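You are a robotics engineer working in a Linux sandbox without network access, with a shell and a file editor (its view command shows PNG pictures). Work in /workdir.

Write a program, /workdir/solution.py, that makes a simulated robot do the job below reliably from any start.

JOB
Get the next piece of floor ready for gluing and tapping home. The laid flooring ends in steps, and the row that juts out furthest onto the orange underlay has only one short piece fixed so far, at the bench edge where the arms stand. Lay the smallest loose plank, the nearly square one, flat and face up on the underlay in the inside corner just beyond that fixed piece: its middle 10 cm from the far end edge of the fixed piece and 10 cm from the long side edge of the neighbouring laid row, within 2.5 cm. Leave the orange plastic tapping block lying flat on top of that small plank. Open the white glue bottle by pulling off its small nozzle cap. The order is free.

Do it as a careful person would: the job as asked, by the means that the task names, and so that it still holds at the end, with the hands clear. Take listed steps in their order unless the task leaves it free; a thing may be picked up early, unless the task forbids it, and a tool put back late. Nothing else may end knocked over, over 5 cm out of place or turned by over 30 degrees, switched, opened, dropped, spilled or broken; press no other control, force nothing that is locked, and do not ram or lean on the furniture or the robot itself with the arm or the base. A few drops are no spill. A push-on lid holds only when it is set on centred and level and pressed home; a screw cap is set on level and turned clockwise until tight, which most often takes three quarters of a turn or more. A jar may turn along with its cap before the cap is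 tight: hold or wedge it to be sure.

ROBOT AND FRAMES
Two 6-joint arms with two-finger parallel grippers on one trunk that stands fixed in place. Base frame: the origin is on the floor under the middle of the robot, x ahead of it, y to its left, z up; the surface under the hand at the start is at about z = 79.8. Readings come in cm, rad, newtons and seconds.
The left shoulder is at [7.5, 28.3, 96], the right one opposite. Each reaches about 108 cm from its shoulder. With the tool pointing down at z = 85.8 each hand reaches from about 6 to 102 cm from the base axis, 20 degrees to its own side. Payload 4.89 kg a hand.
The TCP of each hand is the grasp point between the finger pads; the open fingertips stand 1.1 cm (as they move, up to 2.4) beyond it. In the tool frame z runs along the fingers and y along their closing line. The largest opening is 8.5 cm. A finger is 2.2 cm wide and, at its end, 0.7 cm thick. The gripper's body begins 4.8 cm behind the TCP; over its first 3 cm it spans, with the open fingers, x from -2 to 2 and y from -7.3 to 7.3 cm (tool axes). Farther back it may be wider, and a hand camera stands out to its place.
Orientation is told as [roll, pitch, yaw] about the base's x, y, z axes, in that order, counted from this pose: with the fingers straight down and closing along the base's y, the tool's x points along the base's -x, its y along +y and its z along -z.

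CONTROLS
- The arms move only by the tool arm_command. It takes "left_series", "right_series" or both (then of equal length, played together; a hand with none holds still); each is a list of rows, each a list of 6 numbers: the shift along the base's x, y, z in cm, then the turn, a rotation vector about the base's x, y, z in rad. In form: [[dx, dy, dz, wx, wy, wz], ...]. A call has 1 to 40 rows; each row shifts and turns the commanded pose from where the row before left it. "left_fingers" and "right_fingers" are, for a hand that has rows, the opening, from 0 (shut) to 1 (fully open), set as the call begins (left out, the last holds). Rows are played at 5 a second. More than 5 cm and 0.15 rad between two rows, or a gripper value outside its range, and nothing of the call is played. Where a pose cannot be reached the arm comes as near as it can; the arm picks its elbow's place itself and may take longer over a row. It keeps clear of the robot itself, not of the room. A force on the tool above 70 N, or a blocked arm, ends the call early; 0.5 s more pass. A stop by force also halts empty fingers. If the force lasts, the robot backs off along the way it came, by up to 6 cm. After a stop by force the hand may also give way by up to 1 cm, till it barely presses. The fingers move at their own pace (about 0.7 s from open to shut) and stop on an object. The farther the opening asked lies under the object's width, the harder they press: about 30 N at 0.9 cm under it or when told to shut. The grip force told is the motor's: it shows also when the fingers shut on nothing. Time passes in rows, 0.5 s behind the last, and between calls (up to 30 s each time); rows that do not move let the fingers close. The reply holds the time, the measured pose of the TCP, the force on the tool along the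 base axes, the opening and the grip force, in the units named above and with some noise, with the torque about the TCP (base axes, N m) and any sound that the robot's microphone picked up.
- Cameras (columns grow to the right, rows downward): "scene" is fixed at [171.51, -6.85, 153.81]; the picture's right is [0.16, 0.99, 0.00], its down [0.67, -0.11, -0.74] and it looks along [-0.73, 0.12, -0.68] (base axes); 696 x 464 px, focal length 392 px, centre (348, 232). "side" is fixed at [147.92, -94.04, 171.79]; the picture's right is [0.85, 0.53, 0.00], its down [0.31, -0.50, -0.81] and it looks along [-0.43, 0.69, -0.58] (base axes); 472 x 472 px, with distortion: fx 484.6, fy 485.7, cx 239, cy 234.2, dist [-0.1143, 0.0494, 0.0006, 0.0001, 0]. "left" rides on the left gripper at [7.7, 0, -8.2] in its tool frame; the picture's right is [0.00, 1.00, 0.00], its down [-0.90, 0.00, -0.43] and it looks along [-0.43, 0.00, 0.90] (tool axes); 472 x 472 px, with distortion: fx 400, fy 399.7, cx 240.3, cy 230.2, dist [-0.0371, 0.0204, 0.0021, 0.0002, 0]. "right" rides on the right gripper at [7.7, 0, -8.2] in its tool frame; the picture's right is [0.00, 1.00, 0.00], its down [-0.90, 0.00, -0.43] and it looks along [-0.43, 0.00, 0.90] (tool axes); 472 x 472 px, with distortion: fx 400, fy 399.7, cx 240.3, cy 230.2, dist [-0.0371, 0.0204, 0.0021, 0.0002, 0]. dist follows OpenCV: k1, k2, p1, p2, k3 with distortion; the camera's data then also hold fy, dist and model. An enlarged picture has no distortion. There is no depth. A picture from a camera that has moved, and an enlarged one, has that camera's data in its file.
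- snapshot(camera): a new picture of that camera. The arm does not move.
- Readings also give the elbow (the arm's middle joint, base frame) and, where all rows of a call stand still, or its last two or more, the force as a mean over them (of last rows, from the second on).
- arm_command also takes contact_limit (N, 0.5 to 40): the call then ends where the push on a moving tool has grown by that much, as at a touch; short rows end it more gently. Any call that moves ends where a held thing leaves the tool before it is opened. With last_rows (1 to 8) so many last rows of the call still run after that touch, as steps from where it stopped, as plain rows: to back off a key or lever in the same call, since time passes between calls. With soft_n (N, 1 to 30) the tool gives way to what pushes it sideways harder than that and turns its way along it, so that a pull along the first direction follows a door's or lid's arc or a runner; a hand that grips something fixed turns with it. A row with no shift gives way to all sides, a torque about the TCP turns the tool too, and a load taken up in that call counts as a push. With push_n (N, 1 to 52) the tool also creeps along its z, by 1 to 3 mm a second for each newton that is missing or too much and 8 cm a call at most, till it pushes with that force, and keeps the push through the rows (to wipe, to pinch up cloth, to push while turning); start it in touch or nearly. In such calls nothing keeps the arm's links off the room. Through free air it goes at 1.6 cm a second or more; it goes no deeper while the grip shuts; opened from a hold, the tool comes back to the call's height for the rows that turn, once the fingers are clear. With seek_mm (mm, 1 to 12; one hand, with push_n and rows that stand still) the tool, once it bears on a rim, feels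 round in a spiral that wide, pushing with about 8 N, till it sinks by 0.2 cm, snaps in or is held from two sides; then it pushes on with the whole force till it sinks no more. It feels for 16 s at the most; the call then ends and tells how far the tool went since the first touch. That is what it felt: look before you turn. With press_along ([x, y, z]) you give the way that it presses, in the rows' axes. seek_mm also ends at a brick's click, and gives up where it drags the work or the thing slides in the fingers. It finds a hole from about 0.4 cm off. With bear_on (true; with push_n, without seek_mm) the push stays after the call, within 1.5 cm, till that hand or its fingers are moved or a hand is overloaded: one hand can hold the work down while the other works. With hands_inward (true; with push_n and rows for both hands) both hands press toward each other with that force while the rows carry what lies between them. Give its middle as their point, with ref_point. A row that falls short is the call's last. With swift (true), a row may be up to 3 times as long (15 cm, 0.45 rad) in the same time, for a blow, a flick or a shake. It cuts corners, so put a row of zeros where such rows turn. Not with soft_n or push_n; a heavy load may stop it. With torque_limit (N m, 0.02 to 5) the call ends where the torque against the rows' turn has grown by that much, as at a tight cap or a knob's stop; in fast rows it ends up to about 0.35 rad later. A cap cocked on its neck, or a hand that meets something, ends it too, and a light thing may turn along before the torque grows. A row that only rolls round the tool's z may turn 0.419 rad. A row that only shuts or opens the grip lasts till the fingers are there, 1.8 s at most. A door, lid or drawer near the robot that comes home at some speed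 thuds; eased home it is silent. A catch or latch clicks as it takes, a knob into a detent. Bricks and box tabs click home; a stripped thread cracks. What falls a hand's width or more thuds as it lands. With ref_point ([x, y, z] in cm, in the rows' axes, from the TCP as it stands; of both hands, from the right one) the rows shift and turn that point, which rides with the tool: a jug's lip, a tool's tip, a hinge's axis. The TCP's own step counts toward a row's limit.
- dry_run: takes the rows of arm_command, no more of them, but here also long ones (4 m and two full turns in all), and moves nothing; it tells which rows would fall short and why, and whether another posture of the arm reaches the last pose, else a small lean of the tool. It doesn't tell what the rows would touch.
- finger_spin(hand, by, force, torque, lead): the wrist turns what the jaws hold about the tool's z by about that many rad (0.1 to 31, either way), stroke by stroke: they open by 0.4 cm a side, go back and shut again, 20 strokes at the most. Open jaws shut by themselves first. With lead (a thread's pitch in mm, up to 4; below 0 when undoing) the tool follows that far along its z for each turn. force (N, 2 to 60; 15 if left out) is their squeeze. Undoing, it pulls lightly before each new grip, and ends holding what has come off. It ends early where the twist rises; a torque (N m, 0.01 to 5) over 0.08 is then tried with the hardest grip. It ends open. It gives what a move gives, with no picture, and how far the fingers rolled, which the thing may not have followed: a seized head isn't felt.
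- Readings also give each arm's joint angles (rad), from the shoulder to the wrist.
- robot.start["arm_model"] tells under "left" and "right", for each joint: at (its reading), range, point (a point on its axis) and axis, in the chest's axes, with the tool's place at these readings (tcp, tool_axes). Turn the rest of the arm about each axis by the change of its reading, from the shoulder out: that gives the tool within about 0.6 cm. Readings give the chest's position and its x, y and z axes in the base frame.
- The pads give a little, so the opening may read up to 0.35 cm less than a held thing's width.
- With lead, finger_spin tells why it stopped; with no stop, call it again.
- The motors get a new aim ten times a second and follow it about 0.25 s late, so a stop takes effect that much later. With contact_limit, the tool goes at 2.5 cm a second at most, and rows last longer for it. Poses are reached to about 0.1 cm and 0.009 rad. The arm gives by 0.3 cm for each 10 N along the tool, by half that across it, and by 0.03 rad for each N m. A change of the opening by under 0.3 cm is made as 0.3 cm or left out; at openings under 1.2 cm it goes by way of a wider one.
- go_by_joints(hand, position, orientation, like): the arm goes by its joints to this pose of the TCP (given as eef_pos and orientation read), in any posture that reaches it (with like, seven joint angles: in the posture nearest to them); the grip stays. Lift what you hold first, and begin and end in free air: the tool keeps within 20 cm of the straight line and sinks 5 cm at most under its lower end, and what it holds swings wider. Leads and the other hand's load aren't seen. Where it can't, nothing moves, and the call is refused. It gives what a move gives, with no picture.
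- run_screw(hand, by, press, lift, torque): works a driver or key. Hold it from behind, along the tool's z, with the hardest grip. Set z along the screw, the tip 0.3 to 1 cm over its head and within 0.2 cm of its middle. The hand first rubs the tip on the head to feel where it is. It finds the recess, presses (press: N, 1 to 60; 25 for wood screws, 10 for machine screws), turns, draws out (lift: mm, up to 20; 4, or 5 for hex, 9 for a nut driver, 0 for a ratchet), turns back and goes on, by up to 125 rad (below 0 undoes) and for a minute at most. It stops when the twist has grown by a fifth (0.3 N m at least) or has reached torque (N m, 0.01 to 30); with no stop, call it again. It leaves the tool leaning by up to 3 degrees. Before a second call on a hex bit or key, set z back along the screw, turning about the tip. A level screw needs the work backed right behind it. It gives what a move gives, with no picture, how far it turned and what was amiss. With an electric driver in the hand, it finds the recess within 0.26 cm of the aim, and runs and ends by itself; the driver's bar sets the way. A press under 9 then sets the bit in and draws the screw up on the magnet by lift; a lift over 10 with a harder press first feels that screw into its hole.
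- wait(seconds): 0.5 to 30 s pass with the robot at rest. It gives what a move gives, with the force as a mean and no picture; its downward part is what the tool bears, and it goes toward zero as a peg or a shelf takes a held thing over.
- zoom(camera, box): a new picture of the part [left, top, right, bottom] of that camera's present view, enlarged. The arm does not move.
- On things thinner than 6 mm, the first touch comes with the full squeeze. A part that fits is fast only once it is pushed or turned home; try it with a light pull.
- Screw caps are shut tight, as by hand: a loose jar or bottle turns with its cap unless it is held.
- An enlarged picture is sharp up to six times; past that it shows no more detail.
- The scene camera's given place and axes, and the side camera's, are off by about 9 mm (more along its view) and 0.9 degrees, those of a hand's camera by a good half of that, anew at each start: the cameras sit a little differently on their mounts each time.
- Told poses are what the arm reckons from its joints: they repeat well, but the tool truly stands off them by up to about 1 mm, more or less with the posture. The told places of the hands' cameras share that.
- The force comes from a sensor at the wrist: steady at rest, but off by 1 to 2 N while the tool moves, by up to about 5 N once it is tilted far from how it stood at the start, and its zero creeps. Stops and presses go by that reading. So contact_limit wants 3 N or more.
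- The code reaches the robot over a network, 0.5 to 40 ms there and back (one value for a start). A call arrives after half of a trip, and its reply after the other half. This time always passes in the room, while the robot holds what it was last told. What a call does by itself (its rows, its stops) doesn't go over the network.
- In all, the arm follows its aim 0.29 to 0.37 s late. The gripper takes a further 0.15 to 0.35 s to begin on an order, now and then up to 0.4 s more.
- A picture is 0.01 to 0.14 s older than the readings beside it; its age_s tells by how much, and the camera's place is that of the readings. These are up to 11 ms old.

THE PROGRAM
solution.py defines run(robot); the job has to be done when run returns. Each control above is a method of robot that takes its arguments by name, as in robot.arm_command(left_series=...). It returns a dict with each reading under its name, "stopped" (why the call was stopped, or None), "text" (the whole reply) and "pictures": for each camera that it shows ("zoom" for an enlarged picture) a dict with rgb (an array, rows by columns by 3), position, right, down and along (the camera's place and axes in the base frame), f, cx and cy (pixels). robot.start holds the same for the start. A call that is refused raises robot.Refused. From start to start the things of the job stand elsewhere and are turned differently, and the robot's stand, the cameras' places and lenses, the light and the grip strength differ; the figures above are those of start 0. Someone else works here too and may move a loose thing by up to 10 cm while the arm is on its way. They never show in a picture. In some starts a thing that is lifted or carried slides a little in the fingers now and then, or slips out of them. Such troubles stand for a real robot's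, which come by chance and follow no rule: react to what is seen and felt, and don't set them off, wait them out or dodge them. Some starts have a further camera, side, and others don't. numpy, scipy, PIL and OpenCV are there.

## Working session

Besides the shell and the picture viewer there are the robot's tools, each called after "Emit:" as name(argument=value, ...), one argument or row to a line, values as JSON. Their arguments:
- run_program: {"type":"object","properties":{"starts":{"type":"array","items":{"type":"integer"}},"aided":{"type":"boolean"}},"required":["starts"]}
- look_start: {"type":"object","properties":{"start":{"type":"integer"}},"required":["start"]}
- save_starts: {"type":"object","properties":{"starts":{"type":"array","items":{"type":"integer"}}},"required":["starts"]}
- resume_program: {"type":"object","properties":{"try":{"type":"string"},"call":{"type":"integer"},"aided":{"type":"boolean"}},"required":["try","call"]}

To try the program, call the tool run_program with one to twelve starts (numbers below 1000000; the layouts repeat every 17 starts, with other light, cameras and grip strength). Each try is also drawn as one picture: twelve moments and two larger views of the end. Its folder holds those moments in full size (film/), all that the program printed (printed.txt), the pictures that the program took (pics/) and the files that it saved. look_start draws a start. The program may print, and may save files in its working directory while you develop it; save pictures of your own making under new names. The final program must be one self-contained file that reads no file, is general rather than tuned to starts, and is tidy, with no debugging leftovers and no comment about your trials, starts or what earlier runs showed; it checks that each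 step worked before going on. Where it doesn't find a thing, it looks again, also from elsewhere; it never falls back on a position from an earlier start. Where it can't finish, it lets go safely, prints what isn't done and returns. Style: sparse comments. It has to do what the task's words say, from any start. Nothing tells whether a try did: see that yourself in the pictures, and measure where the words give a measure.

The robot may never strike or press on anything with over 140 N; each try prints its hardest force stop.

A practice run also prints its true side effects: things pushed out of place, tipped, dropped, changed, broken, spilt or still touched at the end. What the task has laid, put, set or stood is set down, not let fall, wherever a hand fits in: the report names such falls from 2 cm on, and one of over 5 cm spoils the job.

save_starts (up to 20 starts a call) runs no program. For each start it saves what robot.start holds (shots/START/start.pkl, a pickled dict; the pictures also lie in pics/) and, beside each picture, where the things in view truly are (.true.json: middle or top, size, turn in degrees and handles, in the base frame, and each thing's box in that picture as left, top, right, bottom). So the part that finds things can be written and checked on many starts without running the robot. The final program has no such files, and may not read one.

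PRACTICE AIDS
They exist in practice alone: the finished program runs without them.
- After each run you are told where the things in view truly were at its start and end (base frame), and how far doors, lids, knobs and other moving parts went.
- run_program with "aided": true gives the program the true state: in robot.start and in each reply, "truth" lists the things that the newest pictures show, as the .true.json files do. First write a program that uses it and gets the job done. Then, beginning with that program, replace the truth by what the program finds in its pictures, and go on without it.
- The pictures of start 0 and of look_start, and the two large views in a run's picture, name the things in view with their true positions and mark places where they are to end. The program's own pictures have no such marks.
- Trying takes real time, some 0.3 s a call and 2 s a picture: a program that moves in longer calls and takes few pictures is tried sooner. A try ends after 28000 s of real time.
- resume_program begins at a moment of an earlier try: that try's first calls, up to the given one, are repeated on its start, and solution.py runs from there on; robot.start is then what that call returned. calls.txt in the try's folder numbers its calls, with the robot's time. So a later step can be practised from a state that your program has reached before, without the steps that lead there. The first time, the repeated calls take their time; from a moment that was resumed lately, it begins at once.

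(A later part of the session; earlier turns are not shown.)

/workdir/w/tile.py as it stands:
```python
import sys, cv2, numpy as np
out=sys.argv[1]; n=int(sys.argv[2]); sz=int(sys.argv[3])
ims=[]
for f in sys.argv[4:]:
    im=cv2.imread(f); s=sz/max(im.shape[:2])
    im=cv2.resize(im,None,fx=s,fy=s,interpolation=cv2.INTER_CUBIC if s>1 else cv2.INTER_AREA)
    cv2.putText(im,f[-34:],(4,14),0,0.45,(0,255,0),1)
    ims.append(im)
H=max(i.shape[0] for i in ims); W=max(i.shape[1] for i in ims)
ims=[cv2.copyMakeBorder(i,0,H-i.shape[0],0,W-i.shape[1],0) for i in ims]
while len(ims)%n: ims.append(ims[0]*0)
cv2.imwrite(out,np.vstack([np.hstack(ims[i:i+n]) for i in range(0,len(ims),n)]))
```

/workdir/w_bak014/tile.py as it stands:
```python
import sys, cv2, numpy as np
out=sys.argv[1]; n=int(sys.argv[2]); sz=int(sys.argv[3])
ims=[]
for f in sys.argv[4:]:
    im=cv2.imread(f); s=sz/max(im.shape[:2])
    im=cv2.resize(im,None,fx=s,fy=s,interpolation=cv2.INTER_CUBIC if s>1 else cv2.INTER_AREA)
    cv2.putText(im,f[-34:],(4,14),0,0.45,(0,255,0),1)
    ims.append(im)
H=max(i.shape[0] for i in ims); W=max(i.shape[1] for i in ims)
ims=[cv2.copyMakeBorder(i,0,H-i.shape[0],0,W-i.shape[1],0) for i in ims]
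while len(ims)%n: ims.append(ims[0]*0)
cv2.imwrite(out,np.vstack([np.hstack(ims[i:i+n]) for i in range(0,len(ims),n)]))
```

View /workdir/w/t.png

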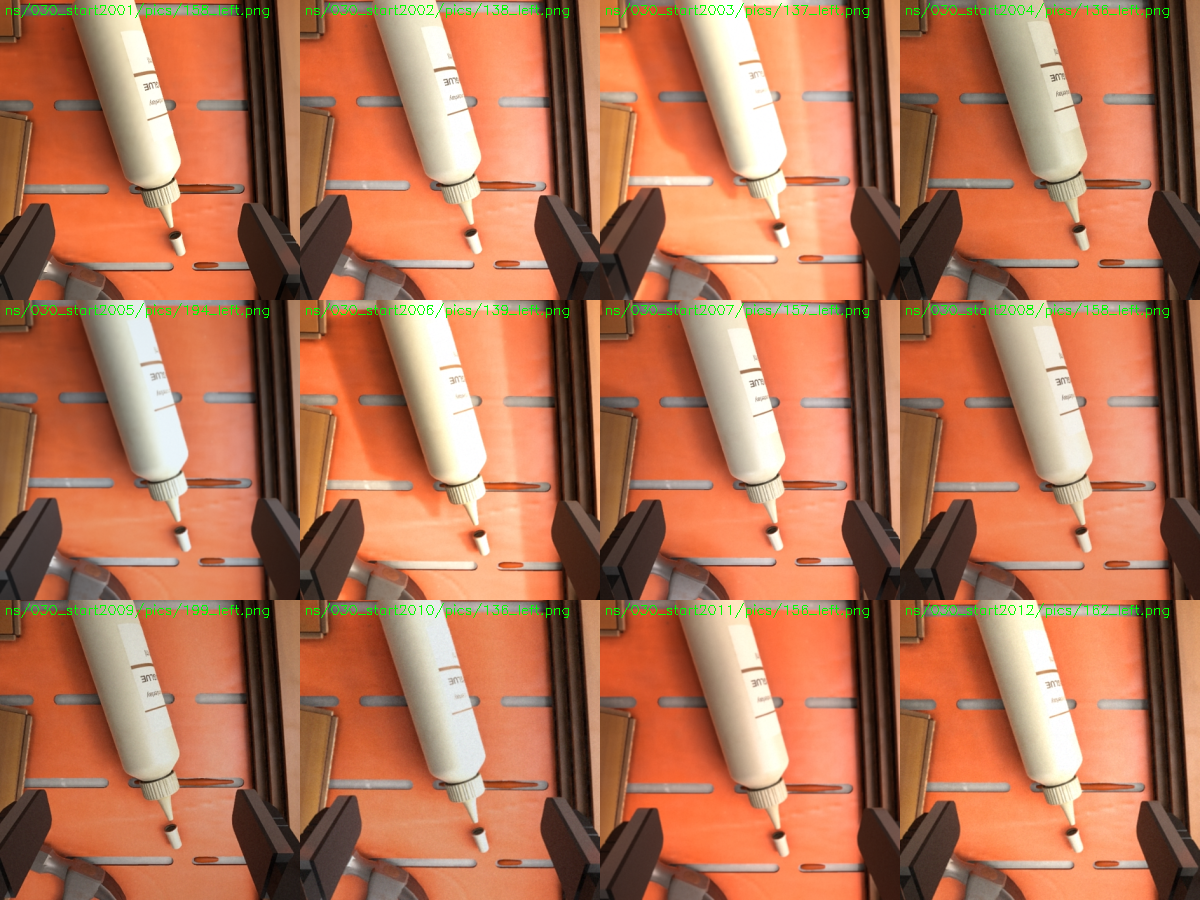

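View /workdir/runs/030_start2009/film.png

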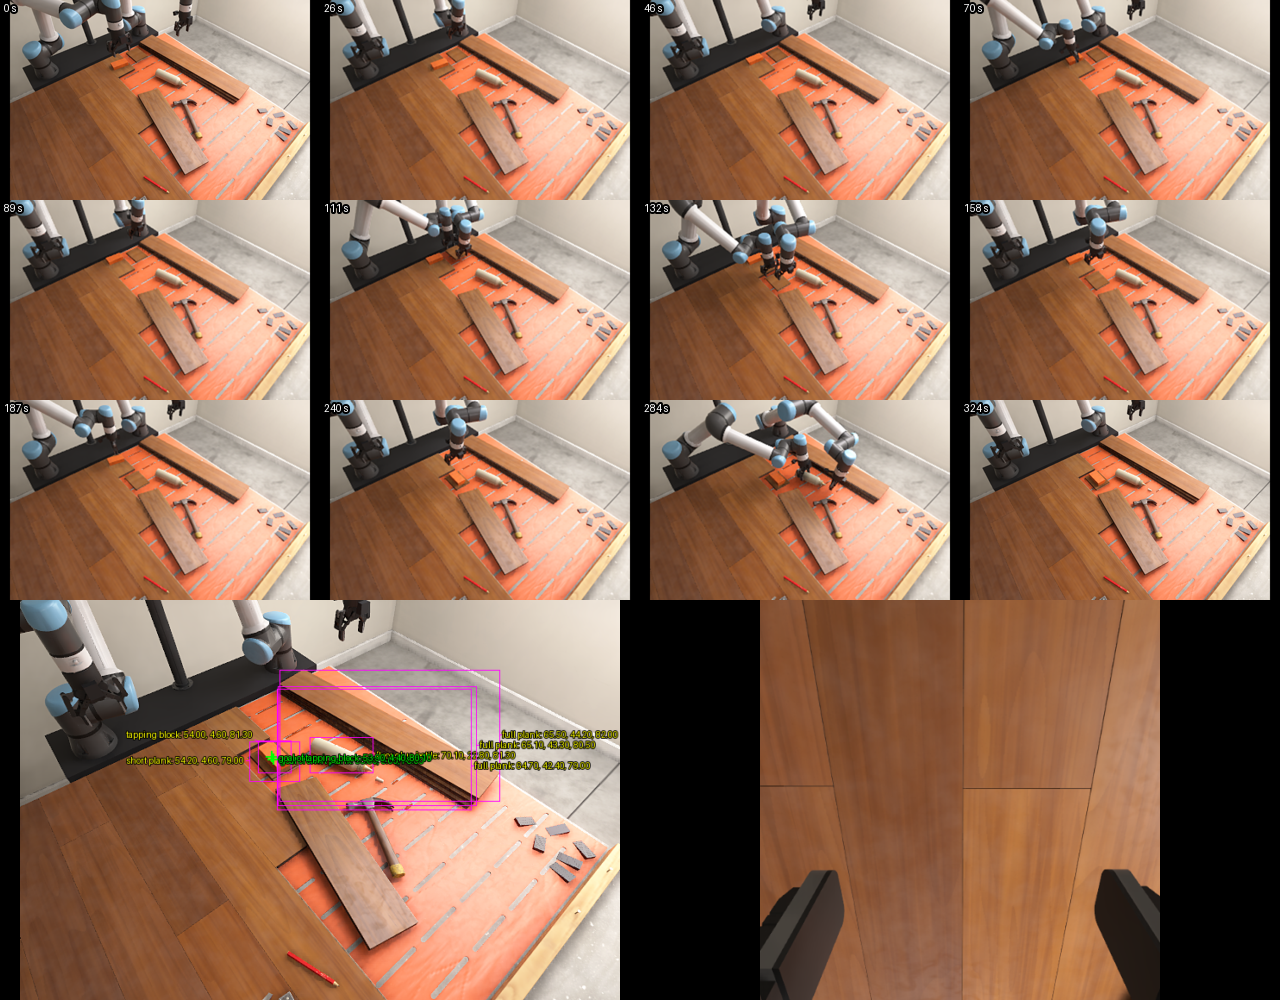

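Emit:
run_program(
  starts=[2013,2014,2015,2016,2017,31337,54321,77777,123456,400003,765432,999331],
)

```text
start 2013: the program ran to its end; ended at 218 s after 115 calls; force stops 0; side effects: none; picture: runs/031_start2013/film.png
truly, at the start (base frame, cm): short plank middle [30.3, 21.2, 79.0], turned 180.0 degrees; next row top [89.8, 4.0, 78.3], turned -90.0 degrees; tapping block middle [27.6, -16.8, 81.3], turned -148.0 degrees; floor glue bottle middle [70.0, 22.8, 81.3], turned -73.0 degrees; full plank middle [65.5, 44.2, 82.0], turned -82.0 degrees; full plank middle [65.1, 43.3, 80.5], turned -83.0 degrees; full plank middle [64.7, 42.4, 79.0], turned -84.0 degrees; nozzle cap middle [80.7, 26.1, 81.3], turned -73.0 degrees
truly, at the end (base frame, cm): short plank middle [54.0, 4.6, 79.0], turned 179.0 degrees; next row top [89.8, 4.0, 78.3], turned -90.0 degrees; tapping block middle [53.8, 4.6, 81.3], turned -91.0 degrees; floor glue bottle middle [70.0, 22.9, 81.3], turned -73.0 degrees; full plank middle [65.5, 44.2, 82.0], turned -82.0 degrees; full plank middle [65.1, 43.3, 80.5], turned -83.0 degrees; full plank middle [64.7, 42.4, 79.0], turned -84.0 degrees
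Done.

start 2014: the program ran to its end; ended at 266 s after 136 calls; force stops 0; side effects: none; picture: runs/031_start2014/film.png
truly, at the start (base frame, cm): short plank middle [30.3, 11.2, 79.0], turned 180.0 degrees; next row top [89.8, -6.0, 78.3], turned -90.0 degrees; tapping block middle [46.1, -50.3, 81.3], turned 157.0 degrees; floor glue bottle middle [70.0, 12.8, 81.3], turned -73.0 degrees; full plank middle [65.5, 34.2, 82.0], turned -82.0 degrees; full plank middle [65.1, 33.3, 80.5], turned -83.0 degrees; full plank middle [64.7, 32.4, 79.0], turned -84.0 degrees; nozzle cap middle [80.7, 16.1, 81.3], turned -73.0 degrees; cut plank middle [96.0, -12.2, 80.0], turned -102.0 degrees
truly, at the end (base frame, cm): short plank middle [54.0, -5.4, 79.0], turned 179.0 degrees; next row top [89.8, -6.0, 78.3], turned -90.0 degrees; tapping block middle [53.8, -5.6, 81.3], turned 89.0 degrees; floor glue bottle middle [70.1, 12.7, 81.3], turned -73.0 degrees; full plank middle [65.5, 34.2, 82.0], turned -82.0 degrees; full plank middle [65.1, 33.3, 80.5], turned -83.0 degrees; full plank middle [64.7, 32.4, 79.0], turned -84.0 degrees
Trying to leave the block on the plank: the tapping block is not held.
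Done.

start 2015: the program ran to its end; ended at 263 s after 135 calls; force stops 0; side effects: none; picture: runs/031_start2015/film.png
truly, at the start (base frame, cm): short plank middle [35.3, 21.2, 79.0], turned 180.0 degrees; next row top [94.8, 4.0, 78.3], turned -90.0 degrees; tapping block middle [34.5, -38.3, 81.3], turned 166.0 degrees; floor glue bottle middle [75.0, 22.8, 81.3], turned -73.0 degrees; full plank middle [70.5, 44.2, 82.0], turned -82.0 degrees; full plank middle [70.1, 43.3, 80.5], turned -83.0 degrees; full plank middle [69.7, 42.4, 79.0], turned -84.0 degrees; nozzle cap middle [85.7, 26.1, 81.3], turned -73.0 degrees
truly, at the end (base frame, cm): short plank middle [58.8, 5.4, 79.0], turned -179.0 degrees; next row top [94.8, 4.0, 78.3], turned -90.0 degrees; tapping block middle [58.9, 5.6, 81.3], turned 91.0 degrees; floor glue bottle middle [75.0, 22.9, 81.3], turned -73.0 degrees; full plank middle [70.5, 44.2, 82.0], turned -82.0 degrees; full plank middle [70.1, 43.3, 80.5], turned -83.0 degrees; full plank middle [69.7, 42.4, 79.0], turned -84.0 degrees
Trying to leave the block on the plank: a move was cut short: stopped in row 8 (right hand): the held thing left the tool; the commanded pose is now the measured one.
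Done.

start 2016: the program ran to its end; ended at 223 s after 117 calls; force stops 0; side effects: none; picture: runs/031_start2016/film.png
truly, at the start (base frame, cm): short plank middle [35.3, 16.2, 79.0], turned 180.0 degrees; next row top [94.8, -1.0, 78.3], turned -90.0 degrees; tapping block middle [49.6, -21.5, 81.3], turned 111.0 degrees; floor glue bottle middle [75.0, 17.8, 81.3], turned -73.0 degrees; full plank middle [70.5, 39.2, 82.0], turned -82.0 degrees; full plank middle [70.1, 38.3, 80.5], turned -83.0 degrees; full plank middle [69.7, 37.4, 79.0], turned -84.0 degrees; nozzle cap middle [85.7, 21.1, 81.3], turned -73.0 degrees
truly, at the end (base frame, cm): short plank middle [59.0, -0.5, 79.0], turned 179.0 degrees; next row top [94.8, -1.0, 78.3], turned -90.0 degrees; tapping block middle [58.6, -0.8, 81.3], turned 89.0 degrees; floor glue bottle middle [75.1, 17.6, 81.3], turned -73.0 degrees; full plank middle [70.5, 39.2, 82.0], turned -82.0 degrees; full plank middle [70.1, 38.3, 80.5], turned -83.0 degrees; full plank middle [69.7, 37.4, 79.0], turned -84.0 degrees
Done.

start 2017: the program ran to its end; ended at 245 s after 130 calls; force stops 0; side effects: none; picture: runs/031_start2017/film.png
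truly, at the start (base frame, cm): short plank middle [30.3, 21.2, 79.0], turned 180.0 degrees; next row top [89.8, 4.0, 78.3], turned -90.0 degrees; tapping block middle [33.6, -6.5, 81.3], turned 150.0 degrees; floor glue bottle middle [70.0, 22.8, 81.3], turned -73.0 degrees; full plank middle [65.5, 44.2, 82.0], turned -82.0 degrees; full plank middle [65.1, 43.3, 80.5], turned -83.0 degrees; full plank middle [64.7, 42.4, 79.0], turned -84.0 degrees; nozzle cap middle [80.7, 26.1, 81.3], turned -73.0 degrees
truly, at the end (base frame, cm): short plank middle [54.0, 4.5, 79.0], turned 179.0 degrees; next row top [89.8, 4.0, 78.3], turned -90.0 degrees; tapping block middle [54.2, 4.4, 81.3], turned 89.0 degrees; floor glue bottle middle [70.1, 22.7, 81.3], turned -73.0 degrees; full plank middle [65.5, 44.2, 82.0], turned -82.0 degrees; full plank middle [65.1, 43.3, 80.5], turned -83.0 degrees; full plank middle [64.7, 42.4, 79.0], turned -84.0 degrees
Trying to leave the block on the plank: the fingers did not get down beside the block.
Done.

start 31337: the program ran to its end; ended at 231 s after 115 calls; force stops 0; side effects: none; picture: runs/031_start31337/film.png
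truly, at the start (base frame, cm): short plank middle [30.3, 21.3, 79.0], turned 180.0 degrees; next row top [89.8, 4.0, 78.3], turned -90.0 degrees; tapping block middle [35.9, -27.3, 81.3], turned -38.0 degrees; floor glue bottle middle [70.0, 22.8, 81.3], turned -73.0 degrees; full plank middle [65.5, 44.2, 82.0], turned -82.0 degrees; full plank middle [65.1, 43.3, 80.5], turned -83.0 degrees; full plank middle [64.7, 42.4, 79.0], turned -83.0 degrees; nozzle cap middle [80.7, 26.1, 81.3], turned -73.0 degrees
truly, at the end (base frame, cm): short plank middle [54.0, 4.6, 79.0], turned 179.0 degrees; next row top [89.8, 4.0, 78.3], turned -90.0 degrees; tapping block middle [54.0, 4.8, 81.3], turned -91.0 degrees; floor glue bottle middle [70.1, 22.7, 81.3], turned -73.0 degrees; full plank middle [65.5, 44.2, 82.0], turned -82.0 degrees; full plank middle [65.1, 43.3, 80.5], turned -83.0 degrees; full plank middle [64.7, 42.4, 79.0], turned -83.0 degrees
Done.

start 54321: the program ran to its end; ended at 224 s after 115 calls; force stops 0; side effects: none; picture: runs/031_start54321/film.png
truly, at the start (base frame, cm): short plank middle [30.3, 21.2, 79.0], turned 180.0 degrees; next row top [89.8, 4.0, 78.3], turned -90.0 degrees; tapping block middle [35.9, -27.3, 81.3], turned -38.0 degrees; floor glue bottle middle [70.0, 22.8, 81.3], turned -73.0 degrees; full plank middle [65.5, 44.2, 82.0], turned -82.0 degrees; full plank middle [65.1, 43.3, 80.5], turned -83.0 degrees; full plank middle [64.7, 42.4, 79.0], turned -84.0 degrees; nozzle cap middle [80.7, 26.1, 81.3], turned -73.0 degrees
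truly, at the end (base frame, cm): short plank middle [54.0, 4.5, 79.0], turned 179.0 degrees; next row top [89.8, 4.0, 78.3], turned -90.0 degrees; tapping block middle [54.0, 4.6, 81.3], turned -91.0 degrees; floor glue bottle middle [70.1, 22.7, 81.3], turned -73.0 degrees; full plank middle [65.5, 44.2, 82.0], turned -82.0 degrees; full plank middle [65.1, 43.3, 80.5], turned -83.0 degrees; full plank middle [64.7, 42.4, 79.0], turned -84.0 degrees
Done.

start 77777: the program ran to its end; ended at 253 s after 133 calls; force stops 0; side effects: none; picture: runs/031_start77777/film.png
truly, at the start (base frame, cm): short plank middle [30.3, 21.2, 79.0], turned 180.0 degrees; next row top [89.8, 4.0, 78.3], turned -90.0 degrees; tapping block middle [35.1, -0.1, 81.3], turned -178.0 degrees; floor glue bottle middle [70.0, 22.8, 81.3], turned -73.0 degrees; full plank middle [65.5, 44.2, 82.0], turned -82.0 degrees; full plank middle [65.1, 43.3, 80.5], turned -83.0 degrees; full plank middle [64.7, 42.4, 79.0], turned -84.0 degrees
truly, at the end (base frame, cm): short plank middle [53.9, 4.6, 79.0], turned 179.0 degrees; next row top [89.8, 4.0, 78.3], turned -90.0 degrees; tapping block middle [53.5, 4.4, 81.3], turned -91.0 degrees; floor glue bottle middle [70.0, 22.8, 81.3], turned -73.0 degrees; full plank middle [65.5, 44.2, 82.0], turned -82.0 degrees; full plank middle [65.1, 43.3, 80.5], turned -83.0 degrees; full plank middle [64.7, 42.4, 79.0], turned -84.0 degrees
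Done.

start 123456: the program ran to its end; ended at 288 s after 152 calls; force stops 0; side effects: none; picture: runs/031_start123456/film.png
truly, at the start (base frame, cm): short plank middle [30.3, 21.2, 79.0], turned 180.0 degrees; next row top [89.8, 4.0, 78.3], turned -90.0 degrees; tapping block middle [35.1, -0.1, 81.3], turned -178.0 degrees; floor glue bottle middle [70.0, 22.8, 81.3], turned -73.0 degrees; full plank middle [65.5, 44.2, 82.0], turned -82.0 degrees; full plank middle [65.1, 43.3, 80.5], turned -83.0 degrees; full plank middle [64.7, 42.4, 79.0], turned -84.0 degrees
truly, at the end (base frame, cm): short plank middle [53.8, 5.4, 79.0], turned -179.0 degrees; next row top [89.8, 4.0, 78.3], turned -90.0 degrees; tapping block middle [53.8, 5.4, 81.3], turned -89.0 degrees; floor glue bottle middle [70.0, 22.8, 81.3], turned -73.0 degrees; full plank middle [65.5, 44.2, 82.0], turned -82.0 degrees; full plank middle [65.1, 43.3, 80.5], turned -83.0 degrees; full plank middle [64.7, 42.4, 79.0], turned -84.0 degrees
Trying to lay the small plank in the corner: the tapping block is not held.
Done.

start 400003: the program ran to its end; ended at 229 s after 117 calls; force stops 0; side effects: none; picture: runs/031_start400003/film.png
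truly, at the start (base frame, cm): short plank middle [35.3, 16.2, 79.0], turned 180.0 degrees; next row top [94.8, -1.0, 78.3], turned -90.0 degrees; tapping block middle [49.6, -21.5, 81.3], turned 111.0 degrees; floor glue bottle middle [75.0, 17.8, 81.3], turned -73.0 degrees; full plank middle [70.5, 39.2, 82.0], turned -82.0 degrees; full plank middle [70.1, 38.3, 80.5], turned -83.0 degrees; full plank middle [69.7, 37.4, 79.0], turned -84.0 degrees; nozzle cap middle [85.7, 21.1, 81.3], turned -73.0 degrees
truly, at the end (base frame, cm): short plank middle [59.0, -0.4, 79.0], turned 179.0 degrees; next row top [94.8, -1.0, 78.3], turned -90.0 degrees; tapping block middle [59.0, -0.4, 81.3], turned 88.0 degrees; floor glue bottle middle [75.1, 17.7, 81.3], turned -73.0 degrees; full plank middle [70.5, 39.2, 82.0], turned -82.0 degrees; full plank middle [70.1, 38.3, 80.5], turned -83.0 degrees; full plank middle [69.7, 37.4, 79.0], turned -84.0 degrees
Done.

start 765432: the program ran to its end; ended at 243 s after 130 calls; force stops 0; side effects: none; picture: runs/031_start765432/film.png
truly, at the start (base frame, cm): short plank middle [30.3, 21.2, 79.0], turned 180.0 degrees; next row top [89.8, 4.0, 78.3], turned -90.0 degrees; tapping block middle [27.6, -16.8, 81.3], turned -148.0 degrees; floor glue bottle middle [70.0, 22.8, 81.3], turned -73.0 degrees; full plank middle [65.5, 44.2, 82.0], turned -82.0 degrees; full plank middle [65.1, 43.3, 80.5], turned -83.0 degrees; full plank middle [64.7, 42.4, 79.0], turned -84.0 degrees; nozzle cap middle [80.7, 26.1, 81.3], turned -73.0 degrees
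truly, at the end (base frame, cm): short plank middle [53.9, 4.6, 79.0], turned 179.0 degrees; next row top [89.8, 4.0, 78.3], turned -90.0 degrees; tapping block middle [54.0, 4.5, 81.3], turned -91.0 degrees; floor glue bottle middle [70.1, 22.6, 81.3], turned -73.0 degrees; full plank middle [65.5, 44.2, 82.0], turned -82.0 degrees; full plank middle [65.1, 43.3, 80.5], turned -83.0 degrees; full plank middle [64.7, 42.4, 79.0], turned -84.0 degrees
Trying to leave the block on the plank: the fingers did not get down beside the block.
Done.

start 999331: the program ran to its end; ended at 262 s after 133 calls; force stops 0; side effects: none; picture: runs/031_start999331/film.png
truly, at the start (base frame, cm): short plank middle [30.3, 21.2, 79.0], turned 180.0 degrees; next row top [89.8, 4.0, 78.3], turned -90.0 degrees; tapping block middle [33.3, 3.1, 81.3], turned 172.0 degrees; floor glue bottle middle [70.0, 22.8, 81.3], turned -73.0 degrees; full plank middle [65.5, 44.2, 82.0], turned -82.0 degrees; full plank middle [65.1, 43.3, 80.5], turned -83.0 degrees; full plank middle [64.7, 42.4, 79.0], turned -84.0 degrees; nozzle cap middle [80.7, 26.1, 81.3], turned -73.0 degrees
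truly, at the end (base frame, cm): short plank middle [54.0, 4.6, 79.0], turned 179.0 degrees; next row top [89.8, 4.0, 78.3], turned -90.0 degrees; tapping block middle [53.2, 4.9, 81.3], turned 90.0 degrees; floor glue bottle middle [70.1, 22.7, 81.3], turned -73.0 degrees; full plank middle [65.5, 44.2, 82.0], turned -82.0 degrees; full plank middle [65.1, 43.3, 80.5], turned -83.0 degrees; full plank middle [64.7, 42.4, 79.0], turned -84.0 degrees
Trying to lay the small plank in the corner: a move was cut short: stopped in row 21 (right hand): the held thing left the tool; the commanded pose is now the measured one.
Done.
```

```bash
cd /workdir && F=$(for d in runs/031_start*; do ls $d/pics/*_left.png | tail -2 | head -1; done); python3 w/tile.py w/t.png 4 300 $F; cmp solution.py runs/031_start2013/solution.py && cmp solution.py runs/030_start2001/solution.py && echo same; for d in runs/030_start* runs/031_start*; do echo "$d left:$(grep -c 'left the tool' $d/printed.txt) notheld:$(grep -c 'block is not held' $d/printed.txt) touch:$(grep -c 'did not get down' $d/printed.txt) plank:$(grep -c 'the plank is not' $d/printed.txt)"; done; head -3 runs/031_start2014/calls.txt
```

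```text
same
runs/030_start2001 left:1 notheld:0 touch:0 plank:0
runs/030_start2002 left:0 notheld:0 touch:0 plank:0
runs/030_start2003 left:0 notheld:0 touch:0 plank:0
runs/030_start2004 left:0 notheld:0 touch:0 plank:0
runs/030_start2005 left:1 notheld:1 touch:1 plank:0
runs/030_start2006 left:0 notheld:0 touch:0 plank:0
runs/030_start2007 left:0 notheld:0 touch:1 plank:0
runs/030_start2008 left:0 notheld:0 touch:0 plank:0
runs/030_start2009 left:2 notheld:0 touch:1 plank:0
runs/030_start2010 left:0 notheld:0 touch:0 plank:0
runs/030_start2011 left:0 notheld:0 touch:1 plank:0
runs/030_start2012 left:1 notheld:0 touch:0 plank:0
runs/031_start123456 left:0 notheld:1 touch:0 plank:0
runs/031_start2013 left:0 notheld:0 touch:0 plank:0
runs/031_start2014 left:0 notheld:1 touch:0 plank:0
runs/031_start2015 left:1 notheld:0 touch:0 plank:0
runs/031_start2016 left:0 notheld:0 touch:0 plank:0
runs/031_start2017 left:0 notheld:0 touch:1 plank:0
runs/031_start31337 left:0 notheld:0 touch:0 plank:0
runs/031_start400003 left:0 notheld:0 touch:0 plank:0
runs/031_start54321 left:0 notheld:0 touch:0 plank:0
runs/031_start765432 left:0 notheld:0 touch:1 plank:0
runs/031_start77777 left:0 notheld:0 touch:0 plank:0
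runs/031_start999331 left:1 notheld:0 touch:0 plank:0
1 3.3 s arm_command
2 3.3 s snapshot
3 3.4 s snapshot
```

View /workdir/w/t.png

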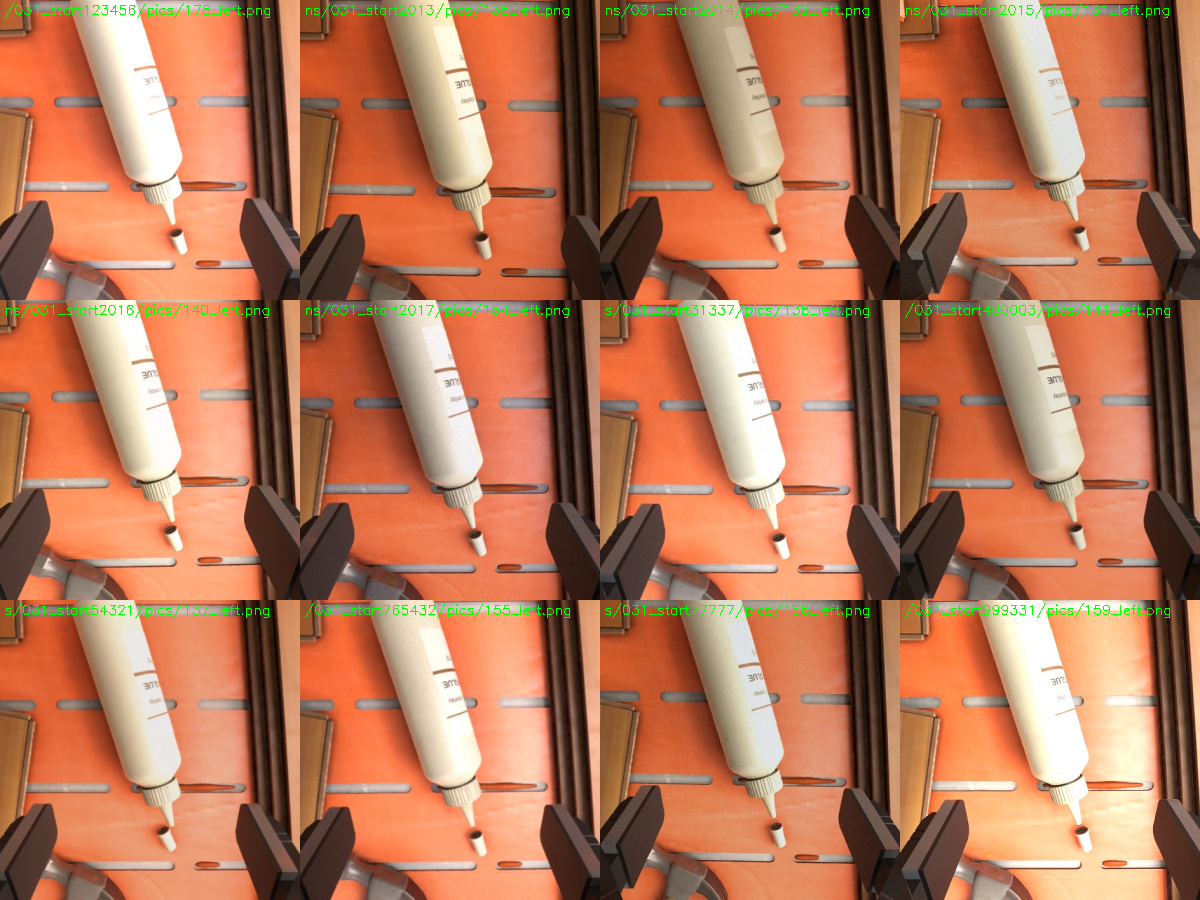

